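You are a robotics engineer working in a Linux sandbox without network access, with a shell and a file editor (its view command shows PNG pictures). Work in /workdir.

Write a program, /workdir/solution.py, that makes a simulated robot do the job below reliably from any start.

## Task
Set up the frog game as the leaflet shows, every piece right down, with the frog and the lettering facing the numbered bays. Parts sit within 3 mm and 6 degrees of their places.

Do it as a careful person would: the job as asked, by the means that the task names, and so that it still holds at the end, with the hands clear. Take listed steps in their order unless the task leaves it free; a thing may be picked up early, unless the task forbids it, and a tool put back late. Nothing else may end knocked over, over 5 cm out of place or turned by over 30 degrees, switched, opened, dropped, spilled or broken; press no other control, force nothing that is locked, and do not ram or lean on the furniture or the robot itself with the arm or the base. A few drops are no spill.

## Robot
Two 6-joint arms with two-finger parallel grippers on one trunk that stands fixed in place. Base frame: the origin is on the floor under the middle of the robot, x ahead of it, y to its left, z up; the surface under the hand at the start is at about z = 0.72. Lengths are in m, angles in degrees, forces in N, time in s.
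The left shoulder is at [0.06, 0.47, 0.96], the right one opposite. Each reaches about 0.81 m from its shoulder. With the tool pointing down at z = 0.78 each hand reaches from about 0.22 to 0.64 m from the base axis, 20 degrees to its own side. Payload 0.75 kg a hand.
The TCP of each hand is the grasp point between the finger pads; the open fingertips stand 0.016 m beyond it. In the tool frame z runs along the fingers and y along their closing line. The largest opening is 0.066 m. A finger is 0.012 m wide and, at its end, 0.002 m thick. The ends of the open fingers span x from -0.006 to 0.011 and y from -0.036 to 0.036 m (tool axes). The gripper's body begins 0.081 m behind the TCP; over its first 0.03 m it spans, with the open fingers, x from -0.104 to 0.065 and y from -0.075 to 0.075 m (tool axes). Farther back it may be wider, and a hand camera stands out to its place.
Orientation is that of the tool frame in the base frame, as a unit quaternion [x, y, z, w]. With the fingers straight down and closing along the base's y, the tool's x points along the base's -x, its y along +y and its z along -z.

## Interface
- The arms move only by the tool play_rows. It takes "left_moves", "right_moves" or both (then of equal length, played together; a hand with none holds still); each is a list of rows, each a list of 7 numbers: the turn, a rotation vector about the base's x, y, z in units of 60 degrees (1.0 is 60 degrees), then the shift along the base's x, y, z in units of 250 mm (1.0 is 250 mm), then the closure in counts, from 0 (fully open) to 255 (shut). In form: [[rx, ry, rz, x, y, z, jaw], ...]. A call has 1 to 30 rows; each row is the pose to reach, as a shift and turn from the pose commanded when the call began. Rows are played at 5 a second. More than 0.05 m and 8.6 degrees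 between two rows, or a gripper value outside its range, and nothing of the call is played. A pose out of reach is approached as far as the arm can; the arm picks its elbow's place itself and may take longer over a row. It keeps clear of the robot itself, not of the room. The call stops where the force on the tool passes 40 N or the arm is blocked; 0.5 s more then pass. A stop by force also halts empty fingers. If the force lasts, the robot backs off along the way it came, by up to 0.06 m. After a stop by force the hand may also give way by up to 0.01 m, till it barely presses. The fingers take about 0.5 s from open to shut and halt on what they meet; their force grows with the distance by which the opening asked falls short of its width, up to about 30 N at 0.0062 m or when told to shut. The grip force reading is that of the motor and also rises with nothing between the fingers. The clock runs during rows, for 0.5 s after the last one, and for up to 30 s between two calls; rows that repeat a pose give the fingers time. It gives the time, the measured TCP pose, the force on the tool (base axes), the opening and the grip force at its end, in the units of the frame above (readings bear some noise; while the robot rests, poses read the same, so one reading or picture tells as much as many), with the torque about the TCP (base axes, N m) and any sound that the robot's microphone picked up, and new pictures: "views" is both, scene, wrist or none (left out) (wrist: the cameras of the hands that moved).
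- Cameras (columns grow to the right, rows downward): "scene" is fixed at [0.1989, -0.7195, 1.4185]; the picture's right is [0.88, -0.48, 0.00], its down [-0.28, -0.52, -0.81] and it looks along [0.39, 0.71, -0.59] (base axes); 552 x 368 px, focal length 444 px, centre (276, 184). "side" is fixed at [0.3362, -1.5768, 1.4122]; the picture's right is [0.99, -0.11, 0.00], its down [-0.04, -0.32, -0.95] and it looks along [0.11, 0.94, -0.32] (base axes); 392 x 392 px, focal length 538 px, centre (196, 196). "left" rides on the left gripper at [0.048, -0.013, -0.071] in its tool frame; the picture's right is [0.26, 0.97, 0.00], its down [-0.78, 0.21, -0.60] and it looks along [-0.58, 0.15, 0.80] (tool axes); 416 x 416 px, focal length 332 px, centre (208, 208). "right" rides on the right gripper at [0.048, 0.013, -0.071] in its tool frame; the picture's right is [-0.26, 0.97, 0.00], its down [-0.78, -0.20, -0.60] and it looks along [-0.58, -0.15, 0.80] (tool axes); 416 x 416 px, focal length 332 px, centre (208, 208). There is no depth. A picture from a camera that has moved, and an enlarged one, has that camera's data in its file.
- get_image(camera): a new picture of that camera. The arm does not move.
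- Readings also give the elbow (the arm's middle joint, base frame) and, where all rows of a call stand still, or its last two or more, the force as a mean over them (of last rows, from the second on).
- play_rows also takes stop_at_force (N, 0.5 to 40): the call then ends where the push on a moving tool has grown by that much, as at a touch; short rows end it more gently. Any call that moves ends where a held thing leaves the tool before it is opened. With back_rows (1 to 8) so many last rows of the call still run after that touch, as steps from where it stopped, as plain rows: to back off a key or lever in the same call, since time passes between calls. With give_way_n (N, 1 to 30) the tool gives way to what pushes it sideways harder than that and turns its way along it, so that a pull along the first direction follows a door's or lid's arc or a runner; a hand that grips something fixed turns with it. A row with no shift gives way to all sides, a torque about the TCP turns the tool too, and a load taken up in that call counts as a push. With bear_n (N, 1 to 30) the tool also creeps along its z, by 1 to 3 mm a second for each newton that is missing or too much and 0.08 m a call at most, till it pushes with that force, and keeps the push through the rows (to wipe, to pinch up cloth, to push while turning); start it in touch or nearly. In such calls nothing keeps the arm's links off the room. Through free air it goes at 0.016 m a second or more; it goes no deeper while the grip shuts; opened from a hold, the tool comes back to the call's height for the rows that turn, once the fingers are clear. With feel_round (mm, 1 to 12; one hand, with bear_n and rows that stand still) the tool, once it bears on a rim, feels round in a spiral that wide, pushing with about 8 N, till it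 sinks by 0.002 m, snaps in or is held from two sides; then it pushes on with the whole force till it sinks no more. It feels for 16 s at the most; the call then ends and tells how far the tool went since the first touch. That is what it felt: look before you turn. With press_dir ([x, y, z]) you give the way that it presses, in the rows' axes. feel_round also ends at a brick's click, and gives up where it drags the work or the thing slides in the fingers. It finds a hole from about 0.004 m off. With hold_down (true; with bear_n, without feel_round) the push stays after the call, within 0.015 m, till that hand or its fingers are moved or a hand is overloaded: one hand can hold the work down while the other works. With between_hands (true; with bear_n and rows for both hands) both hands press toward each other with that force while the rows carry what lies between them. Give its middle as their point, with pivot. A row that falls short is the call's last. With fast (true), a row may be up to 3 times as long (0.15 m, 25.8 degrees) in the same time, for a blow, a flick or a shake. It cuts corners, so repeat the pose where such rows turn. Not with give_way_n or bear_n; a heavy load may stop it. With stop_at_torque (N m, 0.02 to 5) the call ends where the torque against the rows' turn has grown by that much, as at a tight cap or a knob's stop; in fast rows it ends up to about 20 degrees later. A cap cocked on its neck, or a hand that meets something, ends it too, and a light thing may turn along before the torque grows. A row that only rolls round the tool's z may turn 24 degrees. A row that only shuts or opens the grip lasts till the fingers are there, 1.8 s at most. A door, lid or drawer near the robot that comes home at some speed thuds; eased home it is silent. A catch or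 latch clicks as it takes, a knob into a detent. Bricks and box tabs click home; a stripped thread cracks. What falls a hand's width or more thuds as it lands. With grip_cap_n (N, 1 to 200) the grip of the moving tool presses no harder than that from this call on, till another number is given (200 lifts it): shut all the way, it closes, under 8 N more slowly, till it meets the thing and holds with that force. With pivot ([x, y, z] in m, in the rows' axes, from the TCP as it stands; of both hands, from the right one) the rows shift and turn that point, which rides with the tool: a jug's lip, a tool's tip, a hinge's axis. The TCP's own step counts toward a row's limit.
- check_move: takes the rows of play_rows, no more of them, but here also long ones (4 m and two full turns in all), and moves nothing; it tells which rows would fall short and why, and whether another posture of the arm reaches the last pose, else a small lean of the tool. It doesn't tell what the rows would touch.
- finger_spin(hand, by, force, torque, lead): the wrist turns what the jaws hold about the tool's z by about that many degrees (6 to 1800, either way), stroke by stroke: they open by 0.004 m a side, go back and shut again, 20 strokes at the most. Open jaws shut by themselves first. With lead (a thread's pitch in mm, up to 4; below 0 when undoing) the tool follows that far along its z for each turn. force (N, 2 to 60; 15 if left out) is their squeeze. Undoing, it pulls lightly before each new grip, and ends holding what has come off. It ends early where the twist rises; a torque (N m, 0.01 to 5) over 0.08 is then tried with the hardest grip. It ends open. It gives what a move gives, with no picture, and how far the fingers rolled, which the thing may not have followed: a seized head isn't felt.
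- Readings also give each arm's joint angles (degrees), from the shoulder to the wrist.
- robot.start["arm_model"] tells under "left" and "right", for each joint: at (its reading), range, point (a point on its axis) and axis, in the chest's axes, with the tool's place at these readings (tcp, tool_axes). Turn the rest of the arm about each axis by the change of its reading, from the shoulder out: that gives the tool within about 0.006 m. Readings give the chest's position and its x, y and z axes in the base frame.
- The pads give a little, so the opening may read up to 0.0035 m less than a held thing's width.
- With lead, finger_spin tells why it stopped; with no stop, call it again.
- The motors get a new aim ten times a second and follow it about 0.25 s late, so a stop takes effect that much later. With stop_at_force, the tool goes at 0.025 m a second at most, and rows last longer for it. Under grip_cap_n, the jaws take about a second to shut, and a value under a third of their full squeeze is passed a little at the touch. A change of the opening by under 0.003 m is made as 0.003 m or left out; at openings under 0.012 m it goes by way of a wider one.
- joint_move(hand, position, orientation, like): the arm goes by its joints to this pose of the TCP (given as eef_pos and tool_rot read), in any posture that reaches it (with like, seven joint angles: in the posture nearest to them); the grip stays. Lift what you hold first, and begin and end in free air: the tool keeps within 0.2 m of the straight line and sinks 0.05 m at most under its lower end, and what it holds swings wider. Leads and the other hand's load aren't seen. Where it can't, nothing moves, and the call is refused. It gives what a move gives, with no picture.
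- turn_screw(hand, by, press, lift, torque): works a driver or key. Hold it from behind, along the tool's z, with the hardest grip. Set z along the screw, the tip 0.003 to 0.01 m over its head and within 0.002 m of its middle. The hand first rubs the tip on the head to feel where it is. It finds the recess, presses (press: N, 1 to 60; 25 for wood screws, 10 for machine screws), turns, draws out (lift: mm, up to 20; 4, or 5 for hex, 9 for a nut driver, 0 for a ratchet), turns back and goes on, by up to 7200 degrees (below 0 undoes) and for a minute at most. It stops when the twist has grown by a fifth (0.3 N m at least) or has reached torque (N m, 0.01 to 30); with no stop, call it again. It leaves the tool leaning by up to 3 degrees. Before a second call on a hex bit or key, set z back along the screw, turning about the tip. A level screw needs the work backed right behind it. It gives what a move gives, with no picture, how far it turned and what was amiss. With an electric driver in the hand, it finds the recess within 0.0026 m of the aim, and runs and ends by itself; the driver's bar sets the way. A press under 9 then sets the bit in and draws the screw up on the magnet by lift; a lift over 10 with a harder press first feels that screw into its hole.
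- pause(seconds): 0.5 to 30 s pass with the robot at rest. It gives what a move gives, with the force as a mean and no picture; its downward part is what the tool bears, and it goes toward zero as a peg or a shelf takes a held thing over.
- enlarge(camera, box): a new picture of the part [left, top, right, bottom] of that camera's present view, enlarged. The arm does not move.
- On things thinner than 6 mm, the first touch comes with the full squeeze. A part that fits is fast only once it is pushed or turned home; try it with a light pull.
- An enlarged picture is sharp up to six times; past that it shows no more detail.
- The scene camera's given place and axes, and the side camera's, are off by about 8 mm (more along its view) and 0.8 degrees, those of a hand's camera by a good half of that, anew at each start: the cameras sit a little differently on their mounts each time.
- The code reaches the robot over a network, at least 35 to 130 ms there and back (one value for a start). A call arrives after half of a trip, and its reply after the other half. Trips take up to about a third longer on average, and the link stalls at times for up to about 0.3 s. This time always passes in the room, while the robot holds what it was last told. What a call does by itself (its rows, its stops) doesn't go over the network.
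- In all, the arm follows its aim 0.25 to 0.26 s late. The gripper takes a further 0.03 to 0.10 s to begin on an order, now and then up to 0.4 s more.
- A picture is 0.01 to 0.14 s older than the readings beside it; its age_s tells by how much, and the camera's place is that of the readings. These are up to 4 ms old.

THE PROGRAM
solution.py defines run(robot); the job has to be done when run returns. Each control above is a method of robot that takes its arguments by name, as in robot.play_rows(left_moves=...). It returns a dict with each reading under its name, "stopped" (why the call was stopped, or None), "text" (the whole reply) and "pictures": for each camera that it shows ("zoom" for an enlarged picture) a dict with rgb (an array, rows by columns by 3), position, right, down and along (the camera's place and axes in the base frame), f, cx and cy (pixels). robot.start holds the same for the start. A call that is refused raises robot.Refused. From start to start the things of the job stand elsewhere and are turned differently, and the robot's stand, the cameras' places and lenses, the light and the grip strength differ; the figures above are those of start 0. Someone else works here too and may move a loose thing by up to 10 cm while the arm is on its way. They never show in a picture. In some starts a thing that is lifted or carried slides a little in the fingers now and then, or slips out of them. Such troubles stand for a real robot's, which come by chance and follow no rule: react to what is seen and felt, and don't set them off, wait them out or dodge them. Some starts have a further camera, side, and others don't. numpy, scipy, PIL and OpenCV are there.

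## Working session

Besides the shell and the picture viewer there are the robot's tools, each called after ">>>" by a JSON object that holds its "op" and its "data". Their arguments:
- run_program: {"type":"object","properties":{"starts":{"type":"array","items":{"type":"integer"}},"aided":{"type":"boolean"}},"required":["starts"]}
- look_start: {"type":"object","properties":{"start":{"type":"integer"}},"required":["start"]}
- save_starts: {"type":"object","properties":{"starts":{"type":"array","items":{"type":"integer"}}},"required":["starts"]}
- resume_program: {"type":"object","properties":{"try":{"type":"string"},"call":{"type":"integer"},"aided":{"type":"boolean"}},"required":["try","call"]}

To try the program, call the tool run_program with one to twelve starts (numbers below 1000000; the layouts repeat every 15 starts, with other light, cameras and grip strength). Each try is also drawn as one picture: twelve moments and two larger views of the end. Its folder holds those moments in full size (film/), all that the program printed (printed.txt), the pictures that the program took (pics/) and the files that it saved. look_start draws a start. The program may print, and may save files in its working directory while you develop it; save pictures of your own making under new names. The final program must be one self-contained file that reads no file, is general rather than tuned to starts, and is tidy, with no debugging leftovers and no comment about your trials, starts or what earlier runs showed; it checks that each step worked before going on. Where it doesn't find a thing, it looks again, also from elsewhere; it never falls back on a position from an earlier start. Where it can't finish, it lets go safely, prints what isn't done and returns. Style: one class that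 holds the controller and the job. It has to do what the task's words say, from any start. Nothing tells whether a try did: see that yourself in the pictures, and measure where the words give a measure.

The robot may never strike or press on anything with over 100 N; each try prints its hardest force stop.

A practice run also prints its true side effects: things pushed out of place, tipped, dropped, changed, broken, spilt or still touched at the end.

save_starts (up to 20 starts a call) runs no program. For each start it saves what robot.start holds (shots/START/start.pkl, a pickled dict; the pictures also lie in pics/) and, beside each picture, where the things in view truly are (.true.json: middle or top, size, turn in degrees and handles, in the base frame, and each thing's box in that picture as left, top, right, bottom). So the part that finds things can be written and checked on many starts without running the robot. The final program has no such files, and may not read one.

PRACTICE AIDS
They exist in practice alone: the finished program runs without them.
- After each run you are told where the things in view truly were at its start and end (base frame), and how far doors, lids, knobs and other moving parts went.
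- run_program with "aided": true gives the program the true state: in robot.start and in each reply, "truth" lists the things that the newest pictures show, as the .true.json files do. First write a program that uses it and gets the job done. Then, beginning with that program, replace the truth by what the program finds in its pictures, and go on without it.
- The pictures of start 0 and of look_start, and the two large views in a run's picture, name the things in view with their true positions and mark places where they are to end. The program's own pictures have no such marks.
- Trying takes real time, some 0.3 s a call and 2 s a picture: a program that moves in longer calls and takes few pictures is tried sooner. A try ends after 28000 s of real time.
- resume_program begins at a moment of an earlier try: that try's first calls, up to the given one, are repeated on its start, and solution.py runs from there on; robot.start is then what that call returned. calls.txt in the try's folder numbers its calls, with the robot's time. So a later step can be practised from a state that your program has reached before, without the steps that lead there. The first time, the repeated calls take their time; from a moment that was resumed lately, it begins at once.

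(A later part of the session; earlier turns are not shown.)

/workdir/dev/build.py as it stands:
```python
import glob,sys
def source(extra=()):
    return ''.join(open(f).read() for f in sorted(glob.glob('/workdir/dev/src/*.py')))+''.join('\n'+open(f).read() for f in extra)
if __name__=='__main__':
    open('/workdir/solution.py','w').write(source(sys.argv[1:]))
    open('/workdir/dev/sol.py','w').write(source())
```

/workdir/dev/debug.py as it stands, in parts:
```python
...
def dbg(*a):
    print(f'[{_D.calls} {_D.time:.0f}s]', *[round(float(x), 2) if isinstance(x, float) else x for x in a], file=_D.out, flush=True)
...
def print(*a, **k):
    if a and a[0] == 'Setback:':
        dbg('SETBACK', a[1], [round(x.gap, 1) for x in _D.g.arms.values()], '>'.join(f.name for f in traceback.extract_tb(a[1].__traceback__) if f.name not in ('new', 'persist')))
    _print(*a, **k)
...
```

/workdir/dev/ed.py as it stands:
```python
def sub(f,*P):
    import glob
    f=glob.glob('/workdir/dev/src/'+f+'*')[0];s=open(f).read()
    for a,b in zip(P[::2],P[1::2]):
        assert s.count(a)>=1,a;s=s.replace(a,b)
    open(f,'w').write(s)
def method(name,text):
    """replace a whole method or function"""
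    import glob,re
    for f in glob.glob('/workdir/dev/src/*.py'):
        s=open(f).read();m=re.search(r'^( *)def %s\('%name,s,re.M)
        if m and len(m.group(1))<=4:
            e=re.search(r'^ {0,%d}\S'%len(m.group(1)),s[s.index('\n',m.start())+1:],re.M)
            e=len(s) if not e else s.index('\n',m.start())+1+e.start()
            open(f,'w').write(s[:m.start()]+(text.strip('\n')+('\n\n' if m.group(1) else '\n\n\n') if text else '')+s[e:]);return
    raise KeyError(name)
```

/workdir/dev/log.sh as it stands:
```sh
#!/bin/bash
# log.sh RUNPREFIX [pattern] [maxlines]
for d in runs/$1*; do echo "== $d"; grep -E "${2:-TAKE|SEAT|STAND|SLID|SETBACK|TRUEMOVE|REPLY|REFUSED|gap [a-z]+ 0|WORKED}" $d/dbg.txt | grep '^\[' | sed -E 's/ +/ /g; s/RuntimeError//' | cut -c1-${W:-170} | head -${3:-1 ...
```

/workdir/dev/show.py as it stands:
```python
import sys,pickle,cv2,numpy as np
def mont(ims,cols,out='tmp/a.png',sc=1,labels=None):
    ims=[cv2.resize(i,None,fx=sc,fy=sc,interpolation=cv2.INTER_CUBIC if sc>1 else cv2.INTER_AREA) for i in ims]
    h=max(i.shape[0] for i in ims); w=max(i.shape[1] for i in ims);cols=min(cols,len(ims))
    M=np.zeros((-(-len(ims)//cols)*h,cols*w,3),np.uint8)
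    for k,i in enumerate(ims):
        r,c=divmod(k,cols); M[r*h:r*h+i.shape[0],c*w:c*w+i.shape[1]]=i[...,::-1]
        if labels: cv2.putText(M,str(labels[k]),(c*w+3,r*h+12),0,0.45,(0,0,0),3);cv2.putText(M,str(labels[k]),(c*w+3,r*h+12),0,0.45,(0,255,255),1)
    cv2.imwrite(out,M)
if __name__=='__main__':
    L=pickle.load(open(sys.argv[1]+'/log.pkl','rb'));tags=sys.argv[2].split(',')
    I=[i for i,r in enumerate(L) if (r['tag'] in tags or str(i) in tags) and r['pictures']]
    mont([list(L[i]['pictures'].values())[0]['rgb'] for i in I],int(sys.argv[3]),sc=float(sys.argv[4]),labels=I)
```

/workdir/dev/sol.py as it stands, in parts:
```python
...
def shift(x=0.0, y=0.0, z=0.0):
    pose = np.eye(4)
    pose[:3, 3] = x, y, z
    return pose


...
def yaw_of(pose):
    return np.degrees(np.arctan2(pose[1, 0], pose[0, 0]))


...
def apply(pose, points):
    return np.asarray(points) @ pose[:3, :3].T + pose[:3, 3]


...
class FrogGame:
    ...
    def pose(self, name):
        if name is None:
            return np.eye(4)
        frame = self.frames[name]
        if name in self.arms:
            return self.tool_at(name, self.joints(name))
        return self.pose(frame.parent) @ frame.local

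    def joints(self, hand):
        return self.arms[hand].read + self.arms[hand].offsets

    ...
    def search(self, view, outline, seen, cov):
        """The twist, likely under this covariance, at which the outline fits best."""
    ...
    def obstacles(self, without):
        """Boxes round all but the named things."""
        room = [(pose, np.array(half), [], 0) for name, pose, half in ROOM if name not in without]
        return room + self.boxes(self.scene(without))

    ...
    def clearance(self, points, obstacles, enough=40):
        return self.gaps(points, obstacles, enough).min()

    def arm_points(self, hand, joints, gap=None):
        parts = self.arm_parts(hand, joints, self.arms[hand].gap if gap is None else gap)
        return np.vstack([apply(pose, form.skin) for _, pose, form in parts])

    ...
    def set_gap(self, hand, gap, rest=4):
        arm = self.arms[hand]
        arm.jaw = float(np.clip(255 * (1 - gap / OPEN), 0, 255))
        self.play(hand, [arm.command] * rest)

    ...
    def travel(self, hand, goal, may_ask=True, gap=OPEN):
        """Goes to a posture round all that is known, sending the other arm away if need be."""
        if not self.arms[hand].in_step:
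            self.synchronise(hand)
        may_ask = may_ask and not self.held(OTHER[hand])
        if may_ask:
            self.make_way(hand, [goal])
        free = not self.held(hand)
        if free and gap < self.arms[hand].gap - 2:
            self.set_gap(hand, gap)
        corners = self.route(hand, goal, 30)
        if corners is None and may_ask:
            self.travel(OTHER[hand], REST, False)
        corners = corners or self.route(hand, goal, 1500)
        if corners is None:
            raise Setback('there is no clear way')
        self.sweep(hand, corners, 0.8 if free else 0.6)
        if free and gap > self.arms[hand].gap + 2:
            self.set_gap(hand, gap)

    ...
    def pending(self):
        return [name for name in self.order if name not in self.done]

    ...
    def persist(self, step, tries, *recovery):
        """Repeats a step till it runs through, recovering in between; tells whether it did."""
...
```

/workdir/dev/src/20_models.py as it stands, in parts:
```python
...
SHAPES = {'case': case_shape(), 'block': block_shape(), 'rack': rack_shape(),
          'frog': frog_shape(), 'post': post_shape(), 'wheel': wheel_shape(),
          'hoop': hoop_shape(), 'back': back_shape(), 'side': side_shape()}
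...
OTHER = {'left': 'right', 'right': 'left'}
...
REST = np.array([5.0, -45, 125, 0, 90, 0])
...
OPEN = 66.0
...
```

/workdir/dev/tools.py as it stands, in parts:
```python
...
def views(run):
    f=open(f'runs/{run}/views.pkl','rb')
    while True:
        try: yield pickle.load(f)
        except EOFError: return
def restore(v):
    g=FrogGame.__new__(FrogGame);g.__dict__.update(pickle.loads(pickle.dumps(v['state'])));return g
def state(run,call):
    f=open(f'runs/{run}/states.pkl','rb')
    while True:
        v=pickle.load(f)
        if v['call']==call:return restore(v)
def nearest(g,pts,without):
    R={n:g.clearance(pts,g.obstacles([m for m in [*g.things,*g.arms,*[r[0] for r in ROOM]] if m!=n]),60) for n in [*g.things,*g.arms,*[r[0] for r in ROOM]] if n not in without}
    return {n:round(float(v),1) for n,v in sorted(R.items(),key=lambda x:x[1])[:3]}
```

```bash
cd /workdir; rm -rf 048_start*; W=170 dev/log.sh 048_start365 'TAKE|SEAT|STAND|SLID|SETBACK|TRUEMOVE|REPLY|gap' 14; grep -E '^\[(43[6-9]|44[0-2]) ' runs/047_start367/dbg.txt | sed -E 's/ +/ /g' | cut -c1-150; cat > tmp/a.py <<'E'
import sys;sys.path.insert(0,'dev')
from tools import *
v=[v for v in views('047_start367') if v['call']<=439][-1];g=restore(v);print(v['call'])
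for gap in (62,46,30,15,0): print(gap,nearest(g,g.arm_points('right',g.joints('right'),gap),['right']))
E
OMP_NUM_THREADS=1 python3 tmp/a.py; grep -n "arm_points\|travel(" dev/src/4*.py | cut -c1-170
```

```text
== runs/048_start365
[195 460s] TAKE right wheel w 6 cost 9.1 z [ 0.45 0.53 -0.72] (704.7,-122.9,734.6 y21.6)
[196 469s] gap right 22.0 22.2
[203 488s] gap right 0 4.6
[205 495s] STAND right wheel (628.4,-226.5,734.9 y42.2)
[209 508s] SETBACK the wheel has turned in the fingers [66.0, 4.6] step>advance>fetch>put_down>stand>check_hold
[212 513s] STAND right wheel (665.7,-426.6,734.9 y41.0)
[219 540s] gap right 22.0 21.6
[222 548s] gap right 66.0 66.0
[223 548s] TRUEMOVE wheel [ 674. -421. 780.] [ 679. -418. 735.] -137.0 0
[223 548s] TAKE right wheel w 30 cost 0.64 z [ 0.25 0.23 -0.94] (668.2,-426.3,734.9 y42.6)
[224 550s] gap right 46.0 46.0
[230 563s] gap right 0 28.3
[232 570s] SEAT right wheel case (382.5,-84.6,815.6 y12.9)
[251 623s] gap right 46.0 46.4
[436 1088s] glide right [ 0.46 -0.74 2.32]
[437 1088s] TRUEMOVE case [430. 31. 751.] [534. 8. 751.] -92.0 0
[437 1088s] obs #137 right case True 0.92/47.0 [ 0.1 0. -0.9 0.7 1.4 -0.1] err [ 2.6 1.2 -0. ] yaw -0.2 tilt 0 0.0s
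[437 1088s] SLID (536.6,9.2,782.0 y-92.2)
[439 1092s] obs #138 left case True 0.95/167.0 [ 0.1 0. -0. 0.1 0. 0.4] err [2.7 1.1 0. ] yaw -0.2 tilt 0 0.1s
[439 1092s] SLIDE right case case w 0 at [153.52 -96. 4.2 ] (536.7,9.1,782.0 y-92.2) -> (549.1,34.6,782.0 y-94.2)
[441 1099s] gap right 0 8.0
[442 1105s] REPLY play_rows stopped in row 27 (right hand): the held thing left the tool; the commanded pose is now the measured one {'stopped in row 
[442 1105s] SETBACK the right arm was stopped [66.0, 0.0] tidy_up>put_back>slide>close_in>travel>sweep>follow
439
62 {'side board 2': 19.4, 'hoop 2': 27.5, 'frog': 52.1}
46 {'side board 2': 11.4, 'hoop 2': 27.9, 'back board': 57.7}
30 {'side board 2': 3.4, 'hoop 2': 28.7, 'back board': 57.7}
15 {'side board 2': -0.4, 'hoop 2': 30.6, 'back board': 57.7}
0 {'side board 2': 1.9, 'hoop 2': 33.0, 'back board': 57.7}
dev/src/45_look.py:241:            skin = self.arm_points(hand, joints)
dev/src/45_look.py:246:                self.travel(hand, joints, False)
```

```bash
cd /workdir; sed -n 222,252p dev/src/45_look.py; cat > tmp/e.py <<'E'
import sys;sys.path.insert(0,'dev')
from ed import *
sub('60',"""        if free and gap < self.arms[hand].gap - 2:
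            self.set_gap(hand, gap)
""","""        if free and gap < self.arms[hand].gap - 2:
            # The fingers may still be astride something.
            swept = [self.arm_points(hand, self.joints(hand), step) for step in np.arange(gap, self.arms[hand].gap, 12)]
            if self.clearance(np.vstack(swept), self.obstacles([hand, OTHER[hand], 'stand'])) < 6:
                self.travel(hand, REST, False)
            self.set_gap(hand, gap)
""")
E
python3 tmp/e.py; awk 'length>120' dev/src/*.py; cat > dev/xr.py <<'E'
RESUME=('047_start367',371)
def experiment(g):
    g.persist(g.set_up, 14, g.take_stock); print(g.pending())
E
python3 - <<'E'
import sys;sys.path.insert(0,'dev')
from tools import *
f=open('runs/047_start367/states.pkl','rb');L=[]
try:
    while True: L.append(pickle.load(f)['call'])
except EOFError: print(L)
E
```

```text
                if len(options) == 90:
                    break
        if not options:
            return False
        postures, eyes = map(np.array, zip(*options))
        starts, ends = np.repeat(eyes, len(points), 0), np.tile(points, (len(eyes), 1))
        depth, _, behind = cast(self.scene([hand, *ignore]), starts, ends)
        plain = (depth > norm(ends - starts, axis=1) - 4) & ~np.isin(behind, ALIKE.get(paint, ()))
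        merit = 6 * plain.reshape(len(eyes), -1).mean(1)
        merit -= np.abs(postures - self.joints(hand)) @ PACE / 90
        if len(earlier):
            before = unit(np.array([(self.tool_at(hand, joints) @ mount)[:3, 3] for joints in earlier]) - target)
            apart = np.degrees(np.arccos(np.clip(unit(eyes - target) @ before.T, -1, 1)))
            merit += 2 * ramp(apart.min(1), 0, 60)
            merit += ramp(norm(postures[:, None] - earlier, axis=2).min(1), 0, 100) * (len(earlier) > 1) * 2
        obstacles = self.obstacles([hand])
        lowest = TABLE + (110 if self.known == set(self.things) else 170)

        def roomy(joints):
            skin = self.arm_points(hand, joints)
            return skin[:, 2].min() > lowest and self.clearance(skin, obstacles) > 35

        for joints in islice(filter(roomy, postures[np.argsort(-merit)]), 12):
            if self.route(hand, joints, 30):
                self.travel(hand, joints, False)
                return True
        return False

    def landmarks(self, name, pose=None):
        """A few points spread over a thing; of the case, over its deck."""
        if name == 'case':
[45, 61, 75, 98, 109, 132, 144, 166, 178, 199, 217, 230, 250, 262, 284, 295, 316, 334, 345, 369, 381, 489, 503, 520, 540, 556, 567]
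```

```bash
cd /workdir; cat > tmp/e.py <<'E'
import sys;sys.path.insert(0,'dev')
from ed import *
sub('45',"            skin = self.arm_points(hand, joints)\n            return skin","            skin = self.arm_points(hand, joints, OPEN)\n            return skin")
E
python3 tmp/e.py; sed -i 's/,371)/,381)/' dev/xr.py; python3 dev/build.py dev/debug.py dev/xr.py; W=190 dev/log.sh 047_start368 'SETBACK|REPLY' 6; grep -B12 -m1 REPLY runs/047_start368/dbg.txt | sed -E 's/ +/ /g' | cut -c1-150; grep -A8 -m1 REPLY runs/047_start368/dbg.txt | sed -E 's/ +/ /g' | cut -c1-420
```

```text
== runs/047_start368
[208 499s] REPLY play_rows stopped in row 10 (right hand): the force on the tool passed its limit at 40 N (the readings are from after the stop); the commanded pose is now the measured one {
[197 470s] obs #65 left case True 0.86/180.0 [ 0.1 -0.1 -0.3 -0.6 -1.6 -0.1] err [ 3.5 -3.7 -0. ] yaw -0.3 tilt 0 0.1s
[197 470s] SLID (304.5,167.3,782.0 y-93.3)
[197 470s] ADVANCE wheel
[199 477s] gap left 66.0 65.6
[200 477s] obs #66 left wheel True 0.94/99.0 [-0. -0.2 0. -0.3 -0.3 -0.6] err [ 2.4 -5.4 -0.1] yaw -0.3 tilt 0 0.0s
[200 477s] SLIDE right case case w 54 at [113. 43.45 2.8 ] (304.5,167.3,782.0 y-93.3) -> (324.0,-78.0,782.0 y-102.8)
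[203 488s] obs #67 right case True 0.92/82.0 [-0. 0.1 -0. 0.2 -0.2 0. ] err [ 3.4 -3.9 -0. ] yaw -0.3 tilt 0 0.0s
[204 491s] glide right [ 0.28 -0.47 1.12]
[205 491s] obs #68 right case True 0.89/80.0 [-0.1 0.1 -0.1 -0.4 0.2 0.4] err [ 3.4 -3.8 -0. ] yaw -0.4 tilt 0 0.0s
[206 495s] glide right [ 0.88 -0.07 0.2 ]
[206 495s] settle right [ 0.88 -0.07 0.2 ] [0.25 0.1 0.06] [ 66. 58. 49. -15. 68. 75.]
[207 497s] gap right 0 51.7
[208 499s] REPLY play_rows stopped in row 10 (right hand): the force on the tool passed its limit at 40 N (the readings are from after the stop); the 
[208 499s] REPLY play_rows stopped in row 10 (right hand): the force on the tool passed its limit at 40 N (the readings are from after the stop); the commanded pose is now the measured one {'stopped in row 10 (right hand)': 'the force on the tool passed its limit at 40 N (the readings are from after the stop); the commanded pose is now the measured one'} [2.2, 1.1, 0.4] [-9.4, -20.9, 1.5]
[210 503s] gap right 66.0 65.6
[211 506s] glide right [ 2.79 7.7 12.75]
[212 506s] TRUEMOVE case [301. 171. 751.] [305. 158. 751.] -94.0 0
[212 506s] obs #69 right case True 0.92/89.0 [-0.1 0.1 0.5 -0.8 1.1 -0.1] err [ 3.5 -3.8 -0. ] yaw -0.6 tilt 0 0.1s
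[212 506s] SLID (308.5,154.2,782.0 y-94.6)
[212 506s] ADVANCE wheel
[215 512s] obs #70 left wheel True 0.94/95.0 [-0.1 -0.1 -0.1 -0.4 -0.4 -0.5] err [ 2.5 -5.5 -0.1] yaw -0.4 tilt 0 0.0s
[215 512s] SLIDE right case case w 39 at [77.54 10.18 2.8 ] (308.5,154.2,782.0 y-94.6) -> (310.2,-95.7,782.0 y-95.9)
```

>>> {"op": "resume_program", "data": {"try": "047_start367", "call": 381, "aided": true}}

```text
start 367: the program ran to its end; ended at 1117 s after 66 calls; force stops 0; side effects: none; picture: runs/049_start367/film.png
truly, at the start (base frame, m): frog game case middle [0.547, 0.036, 0.751], turned -95.0 degrees; back board middle [0.531, 0.361, 0.795], turned -93.0 degrees; side board middle [0.476, 0.364, 0.778], turned -93.0 degrees; side board middle [0.421, 0.367, 0.778], turned -93.0 degrees; brass hoop middle [0.45, -0.202, 0.763], turned -98.0 degrees; mill post middle [0.533, -0.188, 0.758], turned -98.0 degrees; brass hoop middle [0.438, -0.291, 0.763], turned -98.0 degrees; mill post middle [0.526, -0.237, 0.758], turned -98.0 degrees; mill wheel middle [0.672, -0.223, 0.735], turned 69.0 degrees; iron frog middle [0.284, 0.004, 0.765], turned 97.0 degrees; board rack middle [0.476, 0.364, 0.731], turned -93.0 degrees; fittings block middle [0.489, -0.252, 0.731], turned -98.0 degrees
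truly, at the end (base frame, m): frog game case middle [0.535, 0.009, 0.751], turned -92.0 degrees; back board middle [0.637, 0.005, 0.834], turned -92.0 degrees; side board middle [0.543, -0.116, 0.817], turned -2.0 degrees; side board middle [0.552, 0.133, 0.817], turned -2.0 degrees; brass hoop middle [0.475, 0.091, 0.802], turned 88.0 degrees; mill post middle [0.466, 0.043, 0.797], turned -92.0 degrees; brass hoop middle [0.47, -0.068, 0.802], turned 88.0 degrees; mill post middle [0.463, -0.019, 0.797], turned -92.0 degrees; mill wheel middle [0.464, 0.013, 0.816], turned 88.0 degrees; iron frog middle [0.568, 0.008, 0.812], turned -92.0 degrees; fittings block middle [0.489, -0.252, 0.731], turned -98.0 degrees; board rack middle [0.476, 0.364, 0.731], turned -93.0 degrees
[]
calls 447 pics 19 cpu 18
```

```bash
cd /workdir; rm -rf 049_start*; cat > tmp/a.py <<'E'
import glob,re,numpy as np
rows=[]
for f in sorted(glob.glob('runs/04[0-7]*/dbg.txt')+glob.glob('runs/03[5-9]*/dbg.txt')):
    cur=None
    for l in open(f):
        if 'SLIDE' in l and ' case case ' in l: cur=dict(f=f[5:17],stop=0,j=None,w=re.search(r' w (\S+)',l)[1])
        elif cur and 'settle' in l: cur['j']=np.array(l.rsplit('[',1)[1].strip(']\n').split(),float)
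        elif cur and 'REPLY' in l and 'force on the tool' in l: cur['stop']=1
        elif cur and 'SLID ' in l:
            if cur['j'] is not None: rows.append(cur)
            cur=None
e=np.array([r['j'][2] for r in rows]);s=np.array([r['stop'] for r in rows])
for a,b in ((30,45),(45,50),(50,55),(55,60),(60,70),(70,170)): m=(e>=a)&(e<b);print(a,b,m.sum(),s[m].sum())
print([(r['f'],r['w'],r['j'][2]) for r in rows if r['stop']])
E
python3 tmp/a.py
```

```text
30 45 1 0
45 50 8 1
50 55 14 1
55 60 25 0
60 70 68 0
70 170 178 1
[('040_start302', '46', np.float64(73.0)), ('045_start353', '54', np.float64(50.0)), ('047_start368', '54', np.float64(49.0))]
```

```bash
cd /workdir; cp -r dev/src keep/src_050; python3 dev/build.py; cp solution.py keep/solution_050_clean.py; python3 dev/build.py dev/debug.py
```

```text
(no output)
```

>>> {"op": "run_program", "data": {"starts": [370,371,372,373,374,375,376,377,378,379,380,381], "aided": true}}

```text
start 370: the program ran to its end; ended at 1473 s after 593 calls; force stops 0; side effects: none; picture: runs/050_start370/film.png
truly, at the start (base frame, m): frog game case middle [0.467, 0.123, 0.751], turned -172.0 degrees; back board middle [0.645, 0.413, 0.795], turned -101.0 degrees; side board middle [0.591, 0.423, 0.778], turned -101.0 degrees; side board middle [0.537, 0.434, 0.778], turned -101.0 degrees; brass hoop middle [0.388, -0.156, 0.763], turned -100.0 degrees; mill post middle [0.471, -0.144, 0.758], turned -100.0 degrees; brass hoop middle [0.373, -0.245, 0.763], turned -100.0 degrees; mill post middle [0.463, -0.194, 0.758], turned -100.0 degrees; mill wheel middle [0.597, -0.261, 0.735], turned 81.0 degrees; iron frog middle [0.581, -0.093, 0.765], turned 31.0 degrees; fittings block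 middle [0.425, -0.208, 0.731], turned -100.0 degrees
truly, at the end (base frame, m): frog game case middle [0.468, 0.136, 0.751], turned -178.0 degrees; back board middle [0.473, 0.033, 0.834], turned -178.0 degrees; side board middle [0.344, 0.117, 0.817], turned -88.0 degrees; side board middle [0.594, 0.128, 0.817], turned -88.0 degrees; brass hoop middle [0.546, 0.201, 0.802], turned -178.0 degrees; mill post middle [0.496, 0.207, 0.797], turned 2.0 degrees; brass hoop middle [0.386, 0.194, 0.802], turned -178.0 degrees; mill post middle [0.434, 0.205, 0.797], turned 2.0 degrees; mill wheel middle [0.465, 0.206, 0.816], turned 2.0 degrees; iron frog middle [0.47, 0.102, 0.812], turned -178.0 degrees
Setback: the wheel did not go in
Setback: the right arm does not reach
Setback: the right arm does not reach
Setback: the left arm was stopped
The game is set up.
calls 593 pics 175 cpu 69

start 371: the program ran to its end; ended at 1193 s after 498 calls; force stops 1, the hardest at 40 N; side effects: none; picture: runs/050_start371/film.png
truly, at the start (base frame, m): frog game case middle [0.478, 0.019, 0.751], turned -91.0 degrees; back board middle [0.509, 0.355, 0.795], turned -108.0 degrees; side board middle [0.456, 0.372, 0.778], turned -108.0 degrees; side board middle [0.404, 0.389, 0.778], turned -108.0 degrees; brass hoop middle [0.4, -0.213, 0.763], turned -90.0 degrees; mill post middle [0.48, -0.188, 0.758], turned -90.0 degrees; brass hoop middle [0.4, -0.303, 0.763], turned -90.0 degrees; mill post middle [0.48, -0.238, 0.758], turned -90.0 degrees; mill wheel middle [0.584, -0.241, 0.735], turned -82.0 degrees; iron frog middle [0.766, -0.259, 0.765], turned -116.0 degrees; fittings block middle [0.445, -0.258, 0.731], turned -90.0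 degrees; board rack middle [0.456, 0.372, 0.731], turned -108.0 degrees
truly, at the end (base frame, m): frog game case middle [0.48, 0.01, 0.751], turned -92.0 degrees; back board middle [0.583, 0.007, 0.834], turned -92.0 degrees; side board middle [0.489, -0.115, 0.817], turned -2.0 degrees; side board middle [0.498, 0.135, 0.817], turned -2.0 degrees; brass hoop middle [0.421, 0.092, 0.802], turned -92.0 degrees; mill post middle [0.411, 0.044, 0.797], turned 88.0 degrees; brass hoop middle [0.415, -0.067, 0.802], turned 88.0 degrees; mill post middle [0.409, -0.019, 0.797], turned 88.0 degrees; mill wheel middle [0.41, 0.014, 0.816], turned 88.0 degrees; iron frog middle [0.514, 0.009, 0.812], turned -92.0 degrees; board rack middle [0.456, 0.372, 0.731], turned -108.0 degrees; fittings block middle [0.444, -0.258, 0.731], turned -90.0 degrees
Setback: the wheel is not where it was
Setback: the right arm was stopped
The game is set up.
calls 498 pics 157 cpu 57

start 372: the program ran to its end; ended at 934 s after 395 calls; force stops 0; side effects: none; picture: runs/050_start372/film.png
truly, at the start (base frame, m): frog game case middle [0.38, 0.058, 0.751], turned -99.0 degrees; back board middle [0.574, 0.37, 0.795], turned -109.0 degrees; side board middle [0.522, 0.387, 0.778], turned -109.0 degrees; side board middle [0.469, 0.405, 0.778], turned -109.0 degrees; brass hoop middle [0.579, -0.245, 0.763], turned -82.0 degrees; mill post middle [0.655, -0.209, 0.758], turned -82.0 degrees; brass hoop middle [0.591, -0.334, 0.763], turned -82.0 degrees; mill post middle [0.662, -0.259, 0.758], turned -82.0 degrees; mill wheel middle [0.458, -0.198, 0.735], turned -78.0 degrees; iron frog middle [0.319, -0.173, 0.765], turned 168.0 degrees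; fittings block middle [0.63, -0.283, 0.731], turned -82.0 degrees; board rack middle [0.522, 0.387, 0.731], turned -109.0 degrees
truly, at the end (base frame, m): frog game case middle [0.378, 0.057, 0.751], turned -101.0 degrees; back board middle [0.479, 0.037, 0.834], turned -101.0 degrees; side board middle [0.367, -0.068, 0.817], turned -11.0 degrees; side board middle [0.416, 0.177, 0.817], turned -11.0 degrees; brass hoop middle [0.333, 0.147, 0.802], turned -101.0 degrees; mill post middle [0.315, 0.101, 0.797], turned -101.0 degrees; brass hoop middle [0.302, -0.009, 0.802], turned -101.0 degrees; mill post middle [0.303, 0.04, 0.797], turned -101.0 degrees; mill wheel middle [0.309, 0.071, 0.816], turned -101.0 degrees; iron frog middle [0.411, 0.051, 0.812], turned -101.0 degrees
The game is set up.
calls 395 pics 136 cpu 38

start 373: the program ran to its end; ended at 1163 s after 483 calls; force stops 0; side effects: none; picture: runs/050_start373/film.png
truly, at the start (base frame, m): frog game case middle [0.495, -0.062, 0.751], turned 21.0 degrees; back board middle [0.446, 0.246, 0.795], turned -102.0 degrees; side board middle [0.392, 0.257, 0.778], turned -102.0 degrees; side board middle [0.338, 0.268, 0.778], turned -102.0 degrees; brass hoop middle [0.449, -0.326, 0.763], turned -91.0 degrees; mill post middle [0.529, -0.302, 0.758], turned -91.0 degrees; brass hoop middle [0.447, -0.416, 0.763], turned -91.0 degrees; mill post middle [0.528, -0.352, 0.758], turned -91.0 degrees; mill wheel middle [0.71, -0.333, 0.735], turned 150.0 degrees; iron frog middle [0.526, -0.427, 0.773], turned -91.0 degrees; board rack middle [0.392, 0.257, 0.731], turned -102.0 degrees; fittings block middle [0.493, -0.372, 0.731], turned -91.0 degrees
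truly, at the end (base frame, m): frog game case middle [0.5, -0.053, 0.751], turned 18.0 degrees; back board middle [0.467, 0.045, 0.834], turned 18.0 degrees; side board middle [0.613, 0.0, 0.817], turned 108.0 degrees; side board middle [0.377, -0.079, 0.817], turned 108.0 degrees; brass hoop middle [0.443, -0.136, 0.802], turned 18.0 degrees; mill post middle [0.492, -0.129, 0.797], turned 18.0 degrees; brass hoop middle [0.595, -0.086, 0.802], turned -161.0 degrees; mill post middle [0.551, -0.109, 0.797], turned 18.0 degrees; mill wheel middle [0.523, -0.119, 0.816], turned -162.0 degrees; iron frog middle [0.489, -0.02, 0.812], turned 18.0 degrees; board rack middle [0.392, 0.257, 0.731], turned -102.0 degrees; fittings block middle [0.493, -0.372, 0.731], turned -91.0 degrees
Setback: the right arm was stopped
The game is set up.
calls 483 pics 157 cpu 66

start 374: the program ran to its end; ended at 1408 s after 565 calls; force stops 0; side effects: none; picture: runs/050_start374/film.png
truly, at the start (base frame, m): frog game case middle [0.508, 0.064, 0.751], turned -98.0 degrees; back board middle [0.483, 0.377, 0.795], turned -118.0 degrees; side board middle [0.434, 0.403, 0.778], turned -118.0 degrees; side board middle [0.386, 0.429, 0.778], turned -118.0 degrees; brass hoop middle [0.378, -0.167, 0.763], turned -95.0 degrees; mill post middle [0.46, -0.149, 0.758], turned -95.0 degrees; brass hoop middle [0.371, -0.257, 0.763], turned -95.0 degrees; mill post middle [0.456, -0.199, 0.758], turned -95.0 degrees; mill wheel middle [0.559, -0.203, 0.735], turned -158.0 degrees; iron frog middle [0.564, -0.374, 0.765], turned 172.0 degrees; fittings block middle [0.419, -0.216, 0.731], turned -95.0 degrees
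truly, at the end (base frame, m): frog game case middle [0.517, 0.054, 0.751], turned -103.0 degrees; back board middle [0.617, 0.032, 0.834], turned -103.0 degrees; side board middle [0.502, -0.07, 0.817], turned -13.0 degrees; side board middle [0.558, 0.173, 0.817], turned -13.0 degrees; brass hoop middle [0.474, 0.146, 0.802], turned 77.0 degrees; mill post middle [0.456, 0.1, 0.797], turned 77.0 degrees; brass hoop middle [0.439, -0.009, 0.802], turned -103.0 degrees; mill post middle [0.442, 0.04, 0.797], turned 77.0 degrees; mill wheel middle [0.448, 0.071, 0.816], turned -103.0 degrees; iron frog middle [0.55, 0.047, 0.812], turned -103.0 degrees; board rack middle [0.434, 0.403, 0.731], turned -118.0 degrees
Setback: the frog did not go in
Setback: the hoop 1 did not go in
Setback: the left arm was stopped
Setback: the back board faces the other way
Setback: the back board has turned in the fingers
Setback: the back board has turned in the fingers
Setback: the back board has turned in the fingers
The game is set up.
calls 565 pics 180 cpu 69

start 375: the program ran to its end; ended at 1032 s after 421 calls; force stops 0; side effects: none; picture: runs/050_start375/film.png
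truly, at the start (base frame, m): frog game case middle [0.503, 0.09, 0.751], turned 3.0 degrees; back board middle [0.582, 0.419, 0.795], turned -75.0 degrees; side board middle [0.529, 0.404, 0.778], turned -75.0 degrees; side board middle [0.476, 0.389, 0.778], turned -75.0 degrees; brass hoop middle [0.443, -0.202, 0.763], turned -108.0 degrees; mill post middle [0.527, -0.203, 0.758], turned -108.0 degrees; brass hoop middle [0.416, -0.288, 0.763], turned -108.0 degrees; mill post middle [0.512, -0.25, 0.758], turned -108.0 degrees; mill wheel middle [0.53, -0.09, 0.735], turned -174.0 degrees; iron frog middle [0.779, -0.269, 0.765], turned 12.0 degrees; fittings block middle [0.472, -0.259, 0.731], turned -108.0 degrees; board rack middle [0.529, 0.404, 0.731], turned -75.0 degrees
truly, at the end (base frame, m): frog game case middle [0.505, 0.086, 0.751], turned 3.0 degrees; back board middle [0.5, 0.189, 0.834], turned 3.0 degrees; side board middle [0.63, 0.106, 0.817], turned 93.0 degrees; side board middle [0.38, 0.092, 0.817], turned 93.0 degrees; brass hoop middle [0.428, 0.02, 0.802], turned 3.0 degrees; mill post middle [0.478, 0.014, 0.797], turned 3.0 degrees; brass hoop middle [0.588, 0.028, 0.802], turned 3.0 degrees; mill post middle [0.54, 0.018, 0.797], turned -177.0 degrees; mill wheel middle [0.51, 0.017, 0.816], turned 3.0 degrees; iron frog middle [0.503, 0.12, 0.812], turned 3.0 degrees
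Setback: the frog has turned in the fingers
The game is set up.
calls 421 pics 134 cpu 44

start 376: the program ran to its end; ended at 1236 s after 510 calls; force stops 0; side effects: none; picture: runs/050_start376/film.png
truly, at the start (base frame, m): frog game case middle [0.47, -0.042, 0.751], turned 80.0 degrees; back board middle [0.716, 0.306, 0.795], turned -79.0 degrees; side board middle [0.662, 0.295, 0.778], turned -79.0 degrees; side board middle [0.608, 0.284, 0.778], turned -79.0 degrees; brass hoop middle [0.514, -0.284, 0.763], turned -100.0 degrees; mill post middle [0.597, -0.274, 0.758], turned -100.0 degrees; brass hoop middle [0.498, -0.373, 0.763], turned -100.0 degrees; mill post middle [0.589, -0.323, 0.758], turned -100.0 degrees; mill wheel middle [0.702, -0.284, 0.735], turned 16.0 degrees; iron frog middle [0.405, -0.281, 0.765], turned -14.0 degrees; fittings block middle [0.551, -0.337, 0.731], turned -100.0 degrees
truly, at the end (base frame, m): frog game case middle [0.471, -0.051, 0.751], turned 79.0 degrees; back board middle [0.37, -0.031, 0.834], turned 79.0 degrees; side board middle [0.481, 0.075, 0.817], turned 169.0 degrees; side board middle [0.434, -0.171, 0.817], turned 169.0 degrees; brass hoop middle [0.516, -0.141, 0.802], turned 79.0 degrees; mill post middle [0.533, -0.095, 0.797], turned -101.0 degrees; brass hoop middle [0.547, 0.016, 0.802], turned -101.0 degrees; mill post middle [0.545, -0.034, 0.797], turned -101.0 degrees; mill wheel middle [0.539, -0.064, 0.816], turned 79.0 degrees; iron frog middle [0.438, -0.044, 0.812], turned 79.0 degrees
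The game is set up.
calls 510 pics 157 cpu 46

start 377: the program ran to its end; ended at 1129 s after 474 calls; force stops 0; side effects: none; picture: runs/050_start377/film.png
truly, at the start (base frame, m): frog game case middle [0.536, -0.022, 0.751], turned -91.0 degrees; back board middle [0.594, 0.265, 0.795], turned -106.0 degrees; side board middle [0.542, 0.28, 0.778], turned -106.0 degrees; side board middle [0.489, 0.295, 0.778], turned -106.0 degrees; brass hoop middle [0.386, -0.232, 0.763], turned -92.0 degrees; mill post middle [0.467, -0.21, 0.758], turned -92.0 degrees; brass hoop middle [0.383, -0.322, 0.763], turned -92.0 degrees; mill post middle [0.465, -0.26, 0.758], turned -92.0 degrees; mill wheel middle [0.735, -0.305, 0.735], turned 77.0 degrees; iron frog middle [0.566, -0.394, 0.765], turned -89.0 degrees; fittings block middle [0.43, -0.279, 0.731], turned -92.0 degrees; board rack middle [0.542, 0.28, 0.731], turned -106.0 degrees
truly, at the end (base frame, m): frog game case middle [0.538, -0.014, 0.751], turned -95.0 degrees; back board middle [0.64, -0.022, 0.834], turned -95.0 degrees; side board middle [0.54, -0.139, 0.817], turned -5.0 degrees; side board middle [0.561, 0.11, 0.817], turned -4.0 degrees; brass hoop middle [0.482, 0.071, 0.802], turned -95.0 degrees; mill post middle [0.47, 0.023, 0.797], turned -95.0 degrees; brass hoop middle [0.469, -0.088, 0.802], turned -95.0 degrees; mill post middle [0.466, -0.039, 0.797], turned -95.0 degrees; mill wheel middle [0.469, -0.007, 0.816], turned 85.0 degrees; iron frog middle [0.571, -0.017, 0.812], turned -95.0 degrees; fittings block middle [0.413, -0.333, 0.731], turned -101.0 degrees
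The game is set up.
calls 474 pics 152 cpu 52

start 378: the program ran to its end; ended at 1068 s after 437 calls; force stops 0; side effects: none; picture: runs/050_start378/film.png
truly, at the start (base frame, m): frog game case middle [0.553, 0.032, 0.751], turned 6.0 degrees; back board middle [0.504, 0.311, 0.795], turned -93.0 degrees; side board middle [0.449, 0.314, 0.778], turned -93.0 degrees; side board middle [0.394, 0.318, 0.778], turned -93.0 degrees; brass hoop middle [0.465, -0.19, 0.763], turned -121.0 degrees; mill post middle [0.547, -0.21, 0.758], turned -121.0 degrees; brass hoop middle [0.419, -0.267, 0.763], turned -121.0 degrees; mill post middle [0.521, -0.253, 0.758], turned -121.0 degrees; mill wheel middle [0.673, -0.159, 0.735], turned -85.0 degrees; iron frog middle [0.746, -0.279, 0.765], turned -151.0 degrees; fittings block middle [0.481, -0.252, 0.731], turned -121.0 degrees; board rack middle [0.449, 0.314, 0.731], turned -93.0 degrees
truly, at the end (base frame, m): frog game case middle [0.546, 0.092, 0.751], turned 6.0 degrees; back board middle [0.536, 0.195, 0.834], turned 6.0 degrees; side board middle [0.669, 0.118, 0.817], turned 96.0 degrees; side board middle [0.42, 0.094, 0.817], turned 96.0 degrees; brass hoop middle [0.472, 0.023, 0.802], turned 6.0 degrees; mill post middle [0.522, 0.02, 0.797], turned 6.0 degrees; brass hoop middle [0.631, 0.039, 0.802], turned -175.0 degrees; mill post middle [0.583, 0.026, 0.797], turned 6.0 degrees; mill wheel middle [0.552, 0.023, 0.816], turned 5.0 degrees; iron frog middle [0.542, 0.126, 0.812], turned 6.0 degrees; board rack middle [0.449, 0.314, 0.731], turned -93.0 degrees
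The game is set up.
calls 437 pics 139 cpu 45

start 379: the program ran to its end; ended at 1203 s after 480 calls; force stops 0; side effects: none; picture: runs/050_start379/film.png
truly, at the start (base frame, m): frog game case middle [0.385, 0.062, 0.751], turned 177.0 degrees; back board middle [0.576, 0.388, 0.795], turned -97.0 degrees; side board middle [0.522, 0.395, 0.778], turned -97.0 degrees; side board middle [0.467, 0.402, 0.778], turned -97.0 degrees; brass hoop middle [0.449, -0.135, 0.763], turned -98.0 degrees; mill post middle [0.531, -0.121, 0.758], turned -98.0 degrees; brass hoop middle [0.437, -0.225, 0.763], turned -98.0 degrees; mill post middle [0.525, -0.171, 0.758], turned -98.0 degrees; mill wheel middle [0.647, -0.213, 0.735], turned 112.0 degrees; iron frog middle [0.57, -0.329, 0.765], turned -75.0 degrees; fittings block middle [0.487, -0.186, 0.731], turned -98.0 degrees; board rack middle [0.522, 0.395, 0.731], turned -97.0 degrees
truly, at the end (base frame, m): frog game case middle [0.419, 0.143, 0.751], turned 175.0 degrees; back board middle [0.41, 0.041, 0.834], turned 175.0 degrees; side board middle [0.294, 0.14, 0.817], turned -95.0 degrees; side board middle [0.543, 0.119, 0.817], turned -95.0 degrees; brass hoop middle [0.504, 0.198, 0.802], turned 175.0 degrees; mill post middle [0.456, 0.21, 0.797], turned -5.0 degrees; brass hoop middle [0.345, 0.211, 0.802], turned 175.0 degrees; mill post middle [0.394, 0.215, 0.797], turned -4.0 degrees; mill wheel middle [0.426, 0.212, 0.816], turned -5.0 degrees; iron frog middle [0.416, 0.109, 0.812], turned 175.0 degrees
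Setback: the case is not where it was
The game is set up.
calls 480 pics 154 cpu 50

start 380: the program ran to its end; ended at 1008 s after 398 calls; force stops 0; side effects: none; picture: runs/050_start380/film.png
truly, at the start (base frame, m): frog game case middle [0.373, -0.011, 0.751], turned 14.0 degrees; back board middle [0.678, 0.289, 0.795], turned -73.0 degrees; side board middle [0.625, 0.273, 0.778], turned -73.0 degrees; side board middle [0.572, 0.258, 0.778], turned -73.0 degrees; brass hoop middle [0.432, -0.296, 0.763], turned -127.0 degrees; mill post middle [0.511, -0.325, 0.758], turned -127.0 degrees; brass hoop middle [0.377, -0.367, 0.763], turned -127.0 degrees; mill post middle [0.48, -0.364, 0.758], turned -127.0 degrees; mill wheel middle [0.677, -0.196, 0.735], turned -158.0 degrees; iron frog middle [0.65, -0.399, 0.765], turned -64.0 degrees; fittings block middle [0.44, -0.359, 0.731], turned -127.0 degrees
truly, at the end (base frame, m): frog game case middle [0.369, -0.02, 0.751], turned 13.0 degrees; back board middle [0.345, 0.08, 0.834], turned 13.0 degrees; side board middle [0.487, 0.021, 0.817], turned 103.0 degrees; side board middle [0.243, -0.035, 0.817], turned 103.0 degrees; brass hoop middle [0.305, -0.099, 0.802], turned 13.0 degrees; mill post middle [0.354, -0.096, 0.797], turned 13.0 degrees; brass hoop middle [0.46, -0.062, 0.802], turned 13.0 degrees; mill post middle [0.414, -0.081, 0.797], turned 13.0 degrees; mill wheel middle [0.384, -0.088, 0.816], turned -167.0 degrees; iron frog middle [0.36, 0.013, 0.812], turned 13.0 degrees; fittings block middle [0.44, -0.359, 0.731], turned -127.0 degrees
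Setback: there is no clear way
The game is set up.
calls 398 pics 131 cpu 80

start 381: the program ran to its end; ended at 1303 s after 525 calls; force stops 0; side effects: none; picture: runs/050_start381/film.png
truly, at the start (base frame, m): frog game case middle [0.474, 0.082, 0.751], turned -169.0 degrees; back board middle [0.724, 0.354, 0.795], turned -98.0 degrees; side board middle [0.67, 0.361, 0.778], turned -98.0 degrees; side board middle [0.615, 0.368, 0.778], turned -98.0 degrees; brass hoop middle [0.585, -0.232, 0.763], turned -85.0 degrees; mill post middle [0.663, -0.2, 0.758], turned -85.0 degrees; brass hoop middle [0.593, -0.321, 0.763], turned -85.0 degrees; mill post middle [0.667, -0.25, 0.758], turned -85.0 degrees; mill wheel middle [0.405, -0.141, 0.735], turned -91.0 degrees; iron frog middle [0.456, -0.292, 0.765], turned -48.0 degrees
truly, at the end (base frame, m): frog game case middle [0.477, 0.059, 0.751], turned -178.0 degrees; back board middle [0.48, -0.043, 0.834], turned -177.0 degrees; side board middle [0.352, 0.041, 0.817], turned -88.0 degrees; side board middle [0.602, 0.051, 0.817], turned -88.0 degrees; brass hoop middle [0.554, 0.124, 0.802], turned -177.0 degrees; mill post middle [0.504, 0.13, 0.797], turned 2.0 degrees; brass hoop middle [0.394, 0.118, 0.802], turned -178.0 degrees; mill post middle [0.442, 0.128, 0.797], turned 3.0 degrees; mill wheel middle [0.473, 0.128, 0.816], turned 2.0 degrees; iron frog middle [0.478, 0.026, 0.812], turned -178.0 degrees
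Setback: the wheel did not go in
The game is set up.
calls 525 pics 161 cpu 60
```

```bash
cd /workdir; rm -rf 050_start*; W=165 dev/log.sh 050_start37[78] 'SLID|SETBACK|TRUEMOVE' 30 | sed -E 's/ w [0-9]+ at \[[^]]*\]//'; W=175 dev/log.sh 050_start3[78][0139] 'SETBACK|REPLY' 9 | sed -E 's/; the commanded.*//'
```

```text
== runs/050_start377
[45 115s] SLIDE left case case (541.8,-19.3,782.1 y-90.4) -> (521.5,-16.8,782.1 y-85.6)
[58 147s] TRUEMOVE case [536. -22. 751.] [517. -14. 751.] -86.0 0
[58 147s] SLID (522.9,-11.1,782.0 y-85.9)
[60 150s] SLIDE right case case (522.8,-11.1,782.0 y-85.9) -> (415.4,-9.9,782.0 y-102.8)
[75 189s] TRUEMOVE case [517. -14. 751.] [421. -21. 751.] -104.0 0
[75 189s] SLID (426.6,-18.6,782.0 y-104.0)
[78 195s] SLIDE right case case (426.6,-18.6,782.0 y-104.0) -> (425.1,-98.5,782.0 y-102.9)
[92 230s] TRUEMOVE case [421. -21. 751.] [405. -92. 751.] -101.0 0
[92 230s] TRUEMOVE block [ 430. -279. 731.] [ 413. -333. 731.] -101.0 0
[92 230s] SLID (411.5,-90.2,782.0 y-100.9)
[298 712s] SLIDE left rack side board 1 (545.0,283.4,743.0 y-105.7) -> (523.1,300.9,743.0 y-102.2)
[314 750s] TRUEMOVE rack [542. 280. 731.] [519. 296. 731.] -101.0 0
[314 750s] SLID (522.8,299.0,743.0 y-100.8)
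[317 755s] SLIDE right case case (411.8,-89.9,781.8 y-101.0) -> (338.4,93.8,781.8 y-116.0)
[330 791s] TRUEMOVE case [405. -92. 751.] [345. 89. 751.] -117.0 0
[330 791s] SLID (350.1,90.8,782.0 y-117.1)
[429 1022s] SLIDE right case case (349.6,90.9,782.0 y-116.9) -> (502.5,-45.5,782.0 y-86.1)
[446 1068s] TRUEMOVE case [345. 89. 751.] [483. -40. 751.] -81.0 0
[446 1068s] SLID (489.6,-37.2,782.0 y-81.2)
[448 1072s] SLIDE left case case (488.8,-37.6,781.9 y-80.5) -> (542.8,-34.0,781.9 y-86.0)
[461 1104s] TRUEMOVE case [483. -40. 751.] [538. -14. 751.] -95.0 0
[461 1104s] SLID (543.2,-10.7,782.0 y-94.3)
== runs/050_start378
[50 128s] SLIDE left case case (557.3,27.4,782.1 y5.4) -> (354.2,-18.2,782.1 y11.9)
[65 171s] TRUEMOVE case [553. 32. 751.] [356. -8. 751.] 15.0 0
[65 171s] SLID (360.3,-12.5,782.0 y15.2)
[89 233s] TRUEMOVE frog [ 583. -453. 808.] [ 586. -451. 765.] -170.0 0
[394 964s] SLIDE right case case (359.9,-12.6,782.0 y15.1) -> (482.4,54.8,782.0 y13.7)
[409 1002s] TRUEMOVE case [356. -8. 751.] [484. 71. 751.] 15.0 0
[409 1002s] SLID (487.3,65.8,782.0 y14.5)
[411 1007s] SLIDE left case case (487.4,65.9,782.0 y14.5) -> (561.5,51.7,782.0 y9.3)
[425 1046s] TRUEMOVE case [484. 71. 751.] [546. 92. 751.] 6.0 0
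[425 1046s] SLID (554.6,28.0,782.0 y5.1)
== runs/050_start370
[224 579s] SETBACK the wheel did not go in [66.0, 25.7] set_up>advance>seat
[236 612s] SETBACK the right arm does not reach [66.0, 25.5] set_up>advance>seat>glide>line>reach
[237 613s] SETBACK the right arm does not reach [66.0, 25.5] back_off>glide>line>reach
[442 1113s] REPLY play_rows stopped in row 6 (left hand): the held thing left the tool
[442 1113s] SETBACK the left arm was stopped [0.0, 66.0] set_up>advance>fetch>take>glide>follow
== runs/050_start371
[187 458s] SETBACK the wheel is not where it was [66.1, 45.9] set_up>advance>fetch>take>clasp>close_in>confirm
[243 582s] REPLY play_rows stopped in row 14 (right hand): the held thing left the tool
[243 582s] SETBACK the right arm was stopped [66.1, 0.0] set_up>advance>fetch>take>glide>follow
[467 1128s] REPLY play_rows stopped in row 30 (left hand): the force on the tool passed its limit at 40 N (the readings are from after the stop)
== runs/050_start373
[85 206s] REPLY play_rows stopped in row 9 (right hand): the held thing left the tool
[85 206s] SETBACK the right arm was stopped [66.0, 0.0] set_up>advance>fetch>take>glide>follow
== runs/050_start379
[50 124s] SETBACK the case is not where it was [51.0, 66.0] set_up>advance>fetch>bring_nearer>slide>close_in>confirm
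== runs/050_start380
[345 845s] SETBACK there is no clear way [8.2, 65.6] set_up>advance>seat>travel
== runs/050_start381
[205 511s] SETBACK the wheel did not go in [65.8, 24.5] set_up>advance>seat
```

```bash
cd /workdir; grep -E '^\[(42[0-9]|43[0-9]) ' runs/050_start378/dbg.txt | sed -E 's/ +/ /g' | cut -c1-130 | head -24; cat > tmp/a.py <<'E'
import sys;sys.path.insert(0,'dev')
from tools import *
g=state('050_start377',75)
print(g.pose('block')[:3,3],yaw_of(g.pose('block')),SHAPES['block'].half,SHAPES['case'].half,'block' in g.known)
sk=lambda p:apply(p,SHAPES['case'].skin[::3])
p=g.pose('case')
for s in np.linspace(0,1,5): print(nearest(g,sk(shift(y=-80*s)@p),['case','table',*g.arms]))
E
OMP_NUM_THREADS=1 python3 tmp/a.py
```

```text
[420 1033s] glide left [ 0.2 -1.95 0.97]
[423 1042s] gap left 0 0.0
[424 1046s] glide left [ 0.17 -0.1 -0.66]
[425 1046s] TRUEMOVE case [484. 71. 751.] [546. 92. 751.] 6.0 0
[425 1046s] obs #134 left case True 0.59/24.0 0.59/24.0 [-0. 0. -2.2 -4.7 -0. 0.2] err [ 8.6 -64. 0. ] yaw -0.9 tilt 0 0.1s
[425 1046s] SLID (554.6,28.0,782.0 y5.1)
[428 1053s] gap left 66.0 66.0
[429 1053s] obs #135 left case True 0.95/148.0 [ 0. -0.1 0.2 -0.1 58.7 0.6] err [ 3.4 -6.8 0. ] yaw -0.8 tilt 0 0.1s
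[429 1053s] obs #135 left frog True 0.82/102.8 [ 0.2 -0. -0.2 0.2 0.2 -0. ] err [ 4.1 -7.1 0.3] yaw -1.2 tilt 0 0.0s
[429 1053s] obs #135 left post 1 True 0.85/26.0 [-0.1 -0.3 -0.2 0.8 0.2 -0.4] err [ 2.9 -7.1 0.3] yaw -2.0 tilt 0 0.0s
[429 1053s] obs #135 left post 2 None 0.82/14.0 [-0. -0.1 -0.2 0. 0. -0.1] err [ 3.7 -7.8 0.1] yaw -0.6 tilt 0 0.0s
[430 1053s] obs #136 left post 2 True 0.93/34.0 [ 0.1 0.1 -0.9 -0. 0.2 -0.1] err [ 3.7 -7.8 0. ] yaw -0.8 tilt 0 0.0s
[430 1053s] obs #136 left wheel True 0.79/65.0 [0.3 0.2 0. 0.3 0.2 0.1] err [ 3.8 -7.3 0.2] yaw -0.1 tilt 45 0.0s
[430 1053s] obs #136 left hoop 1 True 0.76/130.0 [-0.1 -0.1 0.3 -0.4 0.2 -0.2] err [ 3.1 -7. -0.4] yaw -0.8 tilt 0 0.0s
[430 1053s] obs #136 left hoop 2 True 0.60/102.0 0.56/96.0 [-0.1 0. -0.5 0.2 0.5 -0. ] err [ 3.5 -8.7 -0.4] yaw 0.1 tilt 0 0.1s
[430 1053s] obs #136 left back board True 0.90/34.2 [-0.1 -0.2 0. 0.7 -0.4 -1.4] err [ 4.8 -7. -0.1] yaw -1.0 tilt 0 0.0s
[430 1053s] obs #136 left side board 1 True 0.88/87.0 [-0.1 -0.1 -0. -0.4 -0.3 0.4] err [ 3.6 -6. 0.1] yaw -0.8 tilt 0 0.0s
[430 1053s] obs #136 left side board 2 True 0.86/75.0 [-0. 0.2 0. 0.2 -0. -0.4] err [ 3.8 -7.3 -0.1] yaw -0.9 tilt 0 0.0s
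[433 1062s] obs #137 right case True 0.91/184.0 [ 0.1 0. 0. -0. -0.3 0.1] err [ 3.8 -6.6 -0. ] yaw -0.9 tilt 0 0.1s
[433 1062s] obs #137 right frog True 0.88/73.0 [-0. 0. -0.2 -0.3 0.4 0.1] err [ 4.5 -6.9 0.3] yaw -1.3 tilt 0 0.0s
[433 1062s] obs #137 right post 1 True 0.89/41.0 [ 0.1 -0.3 -0. -0.2 0.3 -0.3] err [ 3. -7.1 0.2] yaw -2.1 tilt 0 0.0s
[433 1062s] obs #137 right post 2 None 0.42/27.0 0.54/24.0 [ 1.5 -3.4 -0.8 1.1 0.5 0.5] err [ 3.9 -7.7 0.1] yaw -0.8 tilt 0 0.0s
[434 1062s] obs #138 right post 2 True 0.76/52.0 [ 0.7 -0.5 -0.1 0.7 0.5 -0.2] err [ 3.7 -7.5 0.1] yaw -1.0 tilt 0 0.0s
[434 1062s] obs #138 right wheel True 0.83/53.2 [-0.3 -0.3 -0. 0.1 -0.3 -0.5] err [ 4. -7.3 0.1] yaw -0.1 tilt 45 0.0s
[ 437.28 -276.37  742.93] -91.42929590759314 [95.  70.  11.5] [140. 120.  31.] True
{'block': -0.4, 'post 1': 25.7, 'hoop 1': 48.6}
{'block': -2.7, 'post 1': 6.8, 'hoop 1': 29.3}
{'block': -2.7, 'post 1': -0.1, 'hoop 1': 9.5}
{'block': -2.7, 'post 1': 1.8, 'hoop 1': 2.8}
{'post 1': -2.8, 'block': -2.7, 'post 2': -2.0}
```

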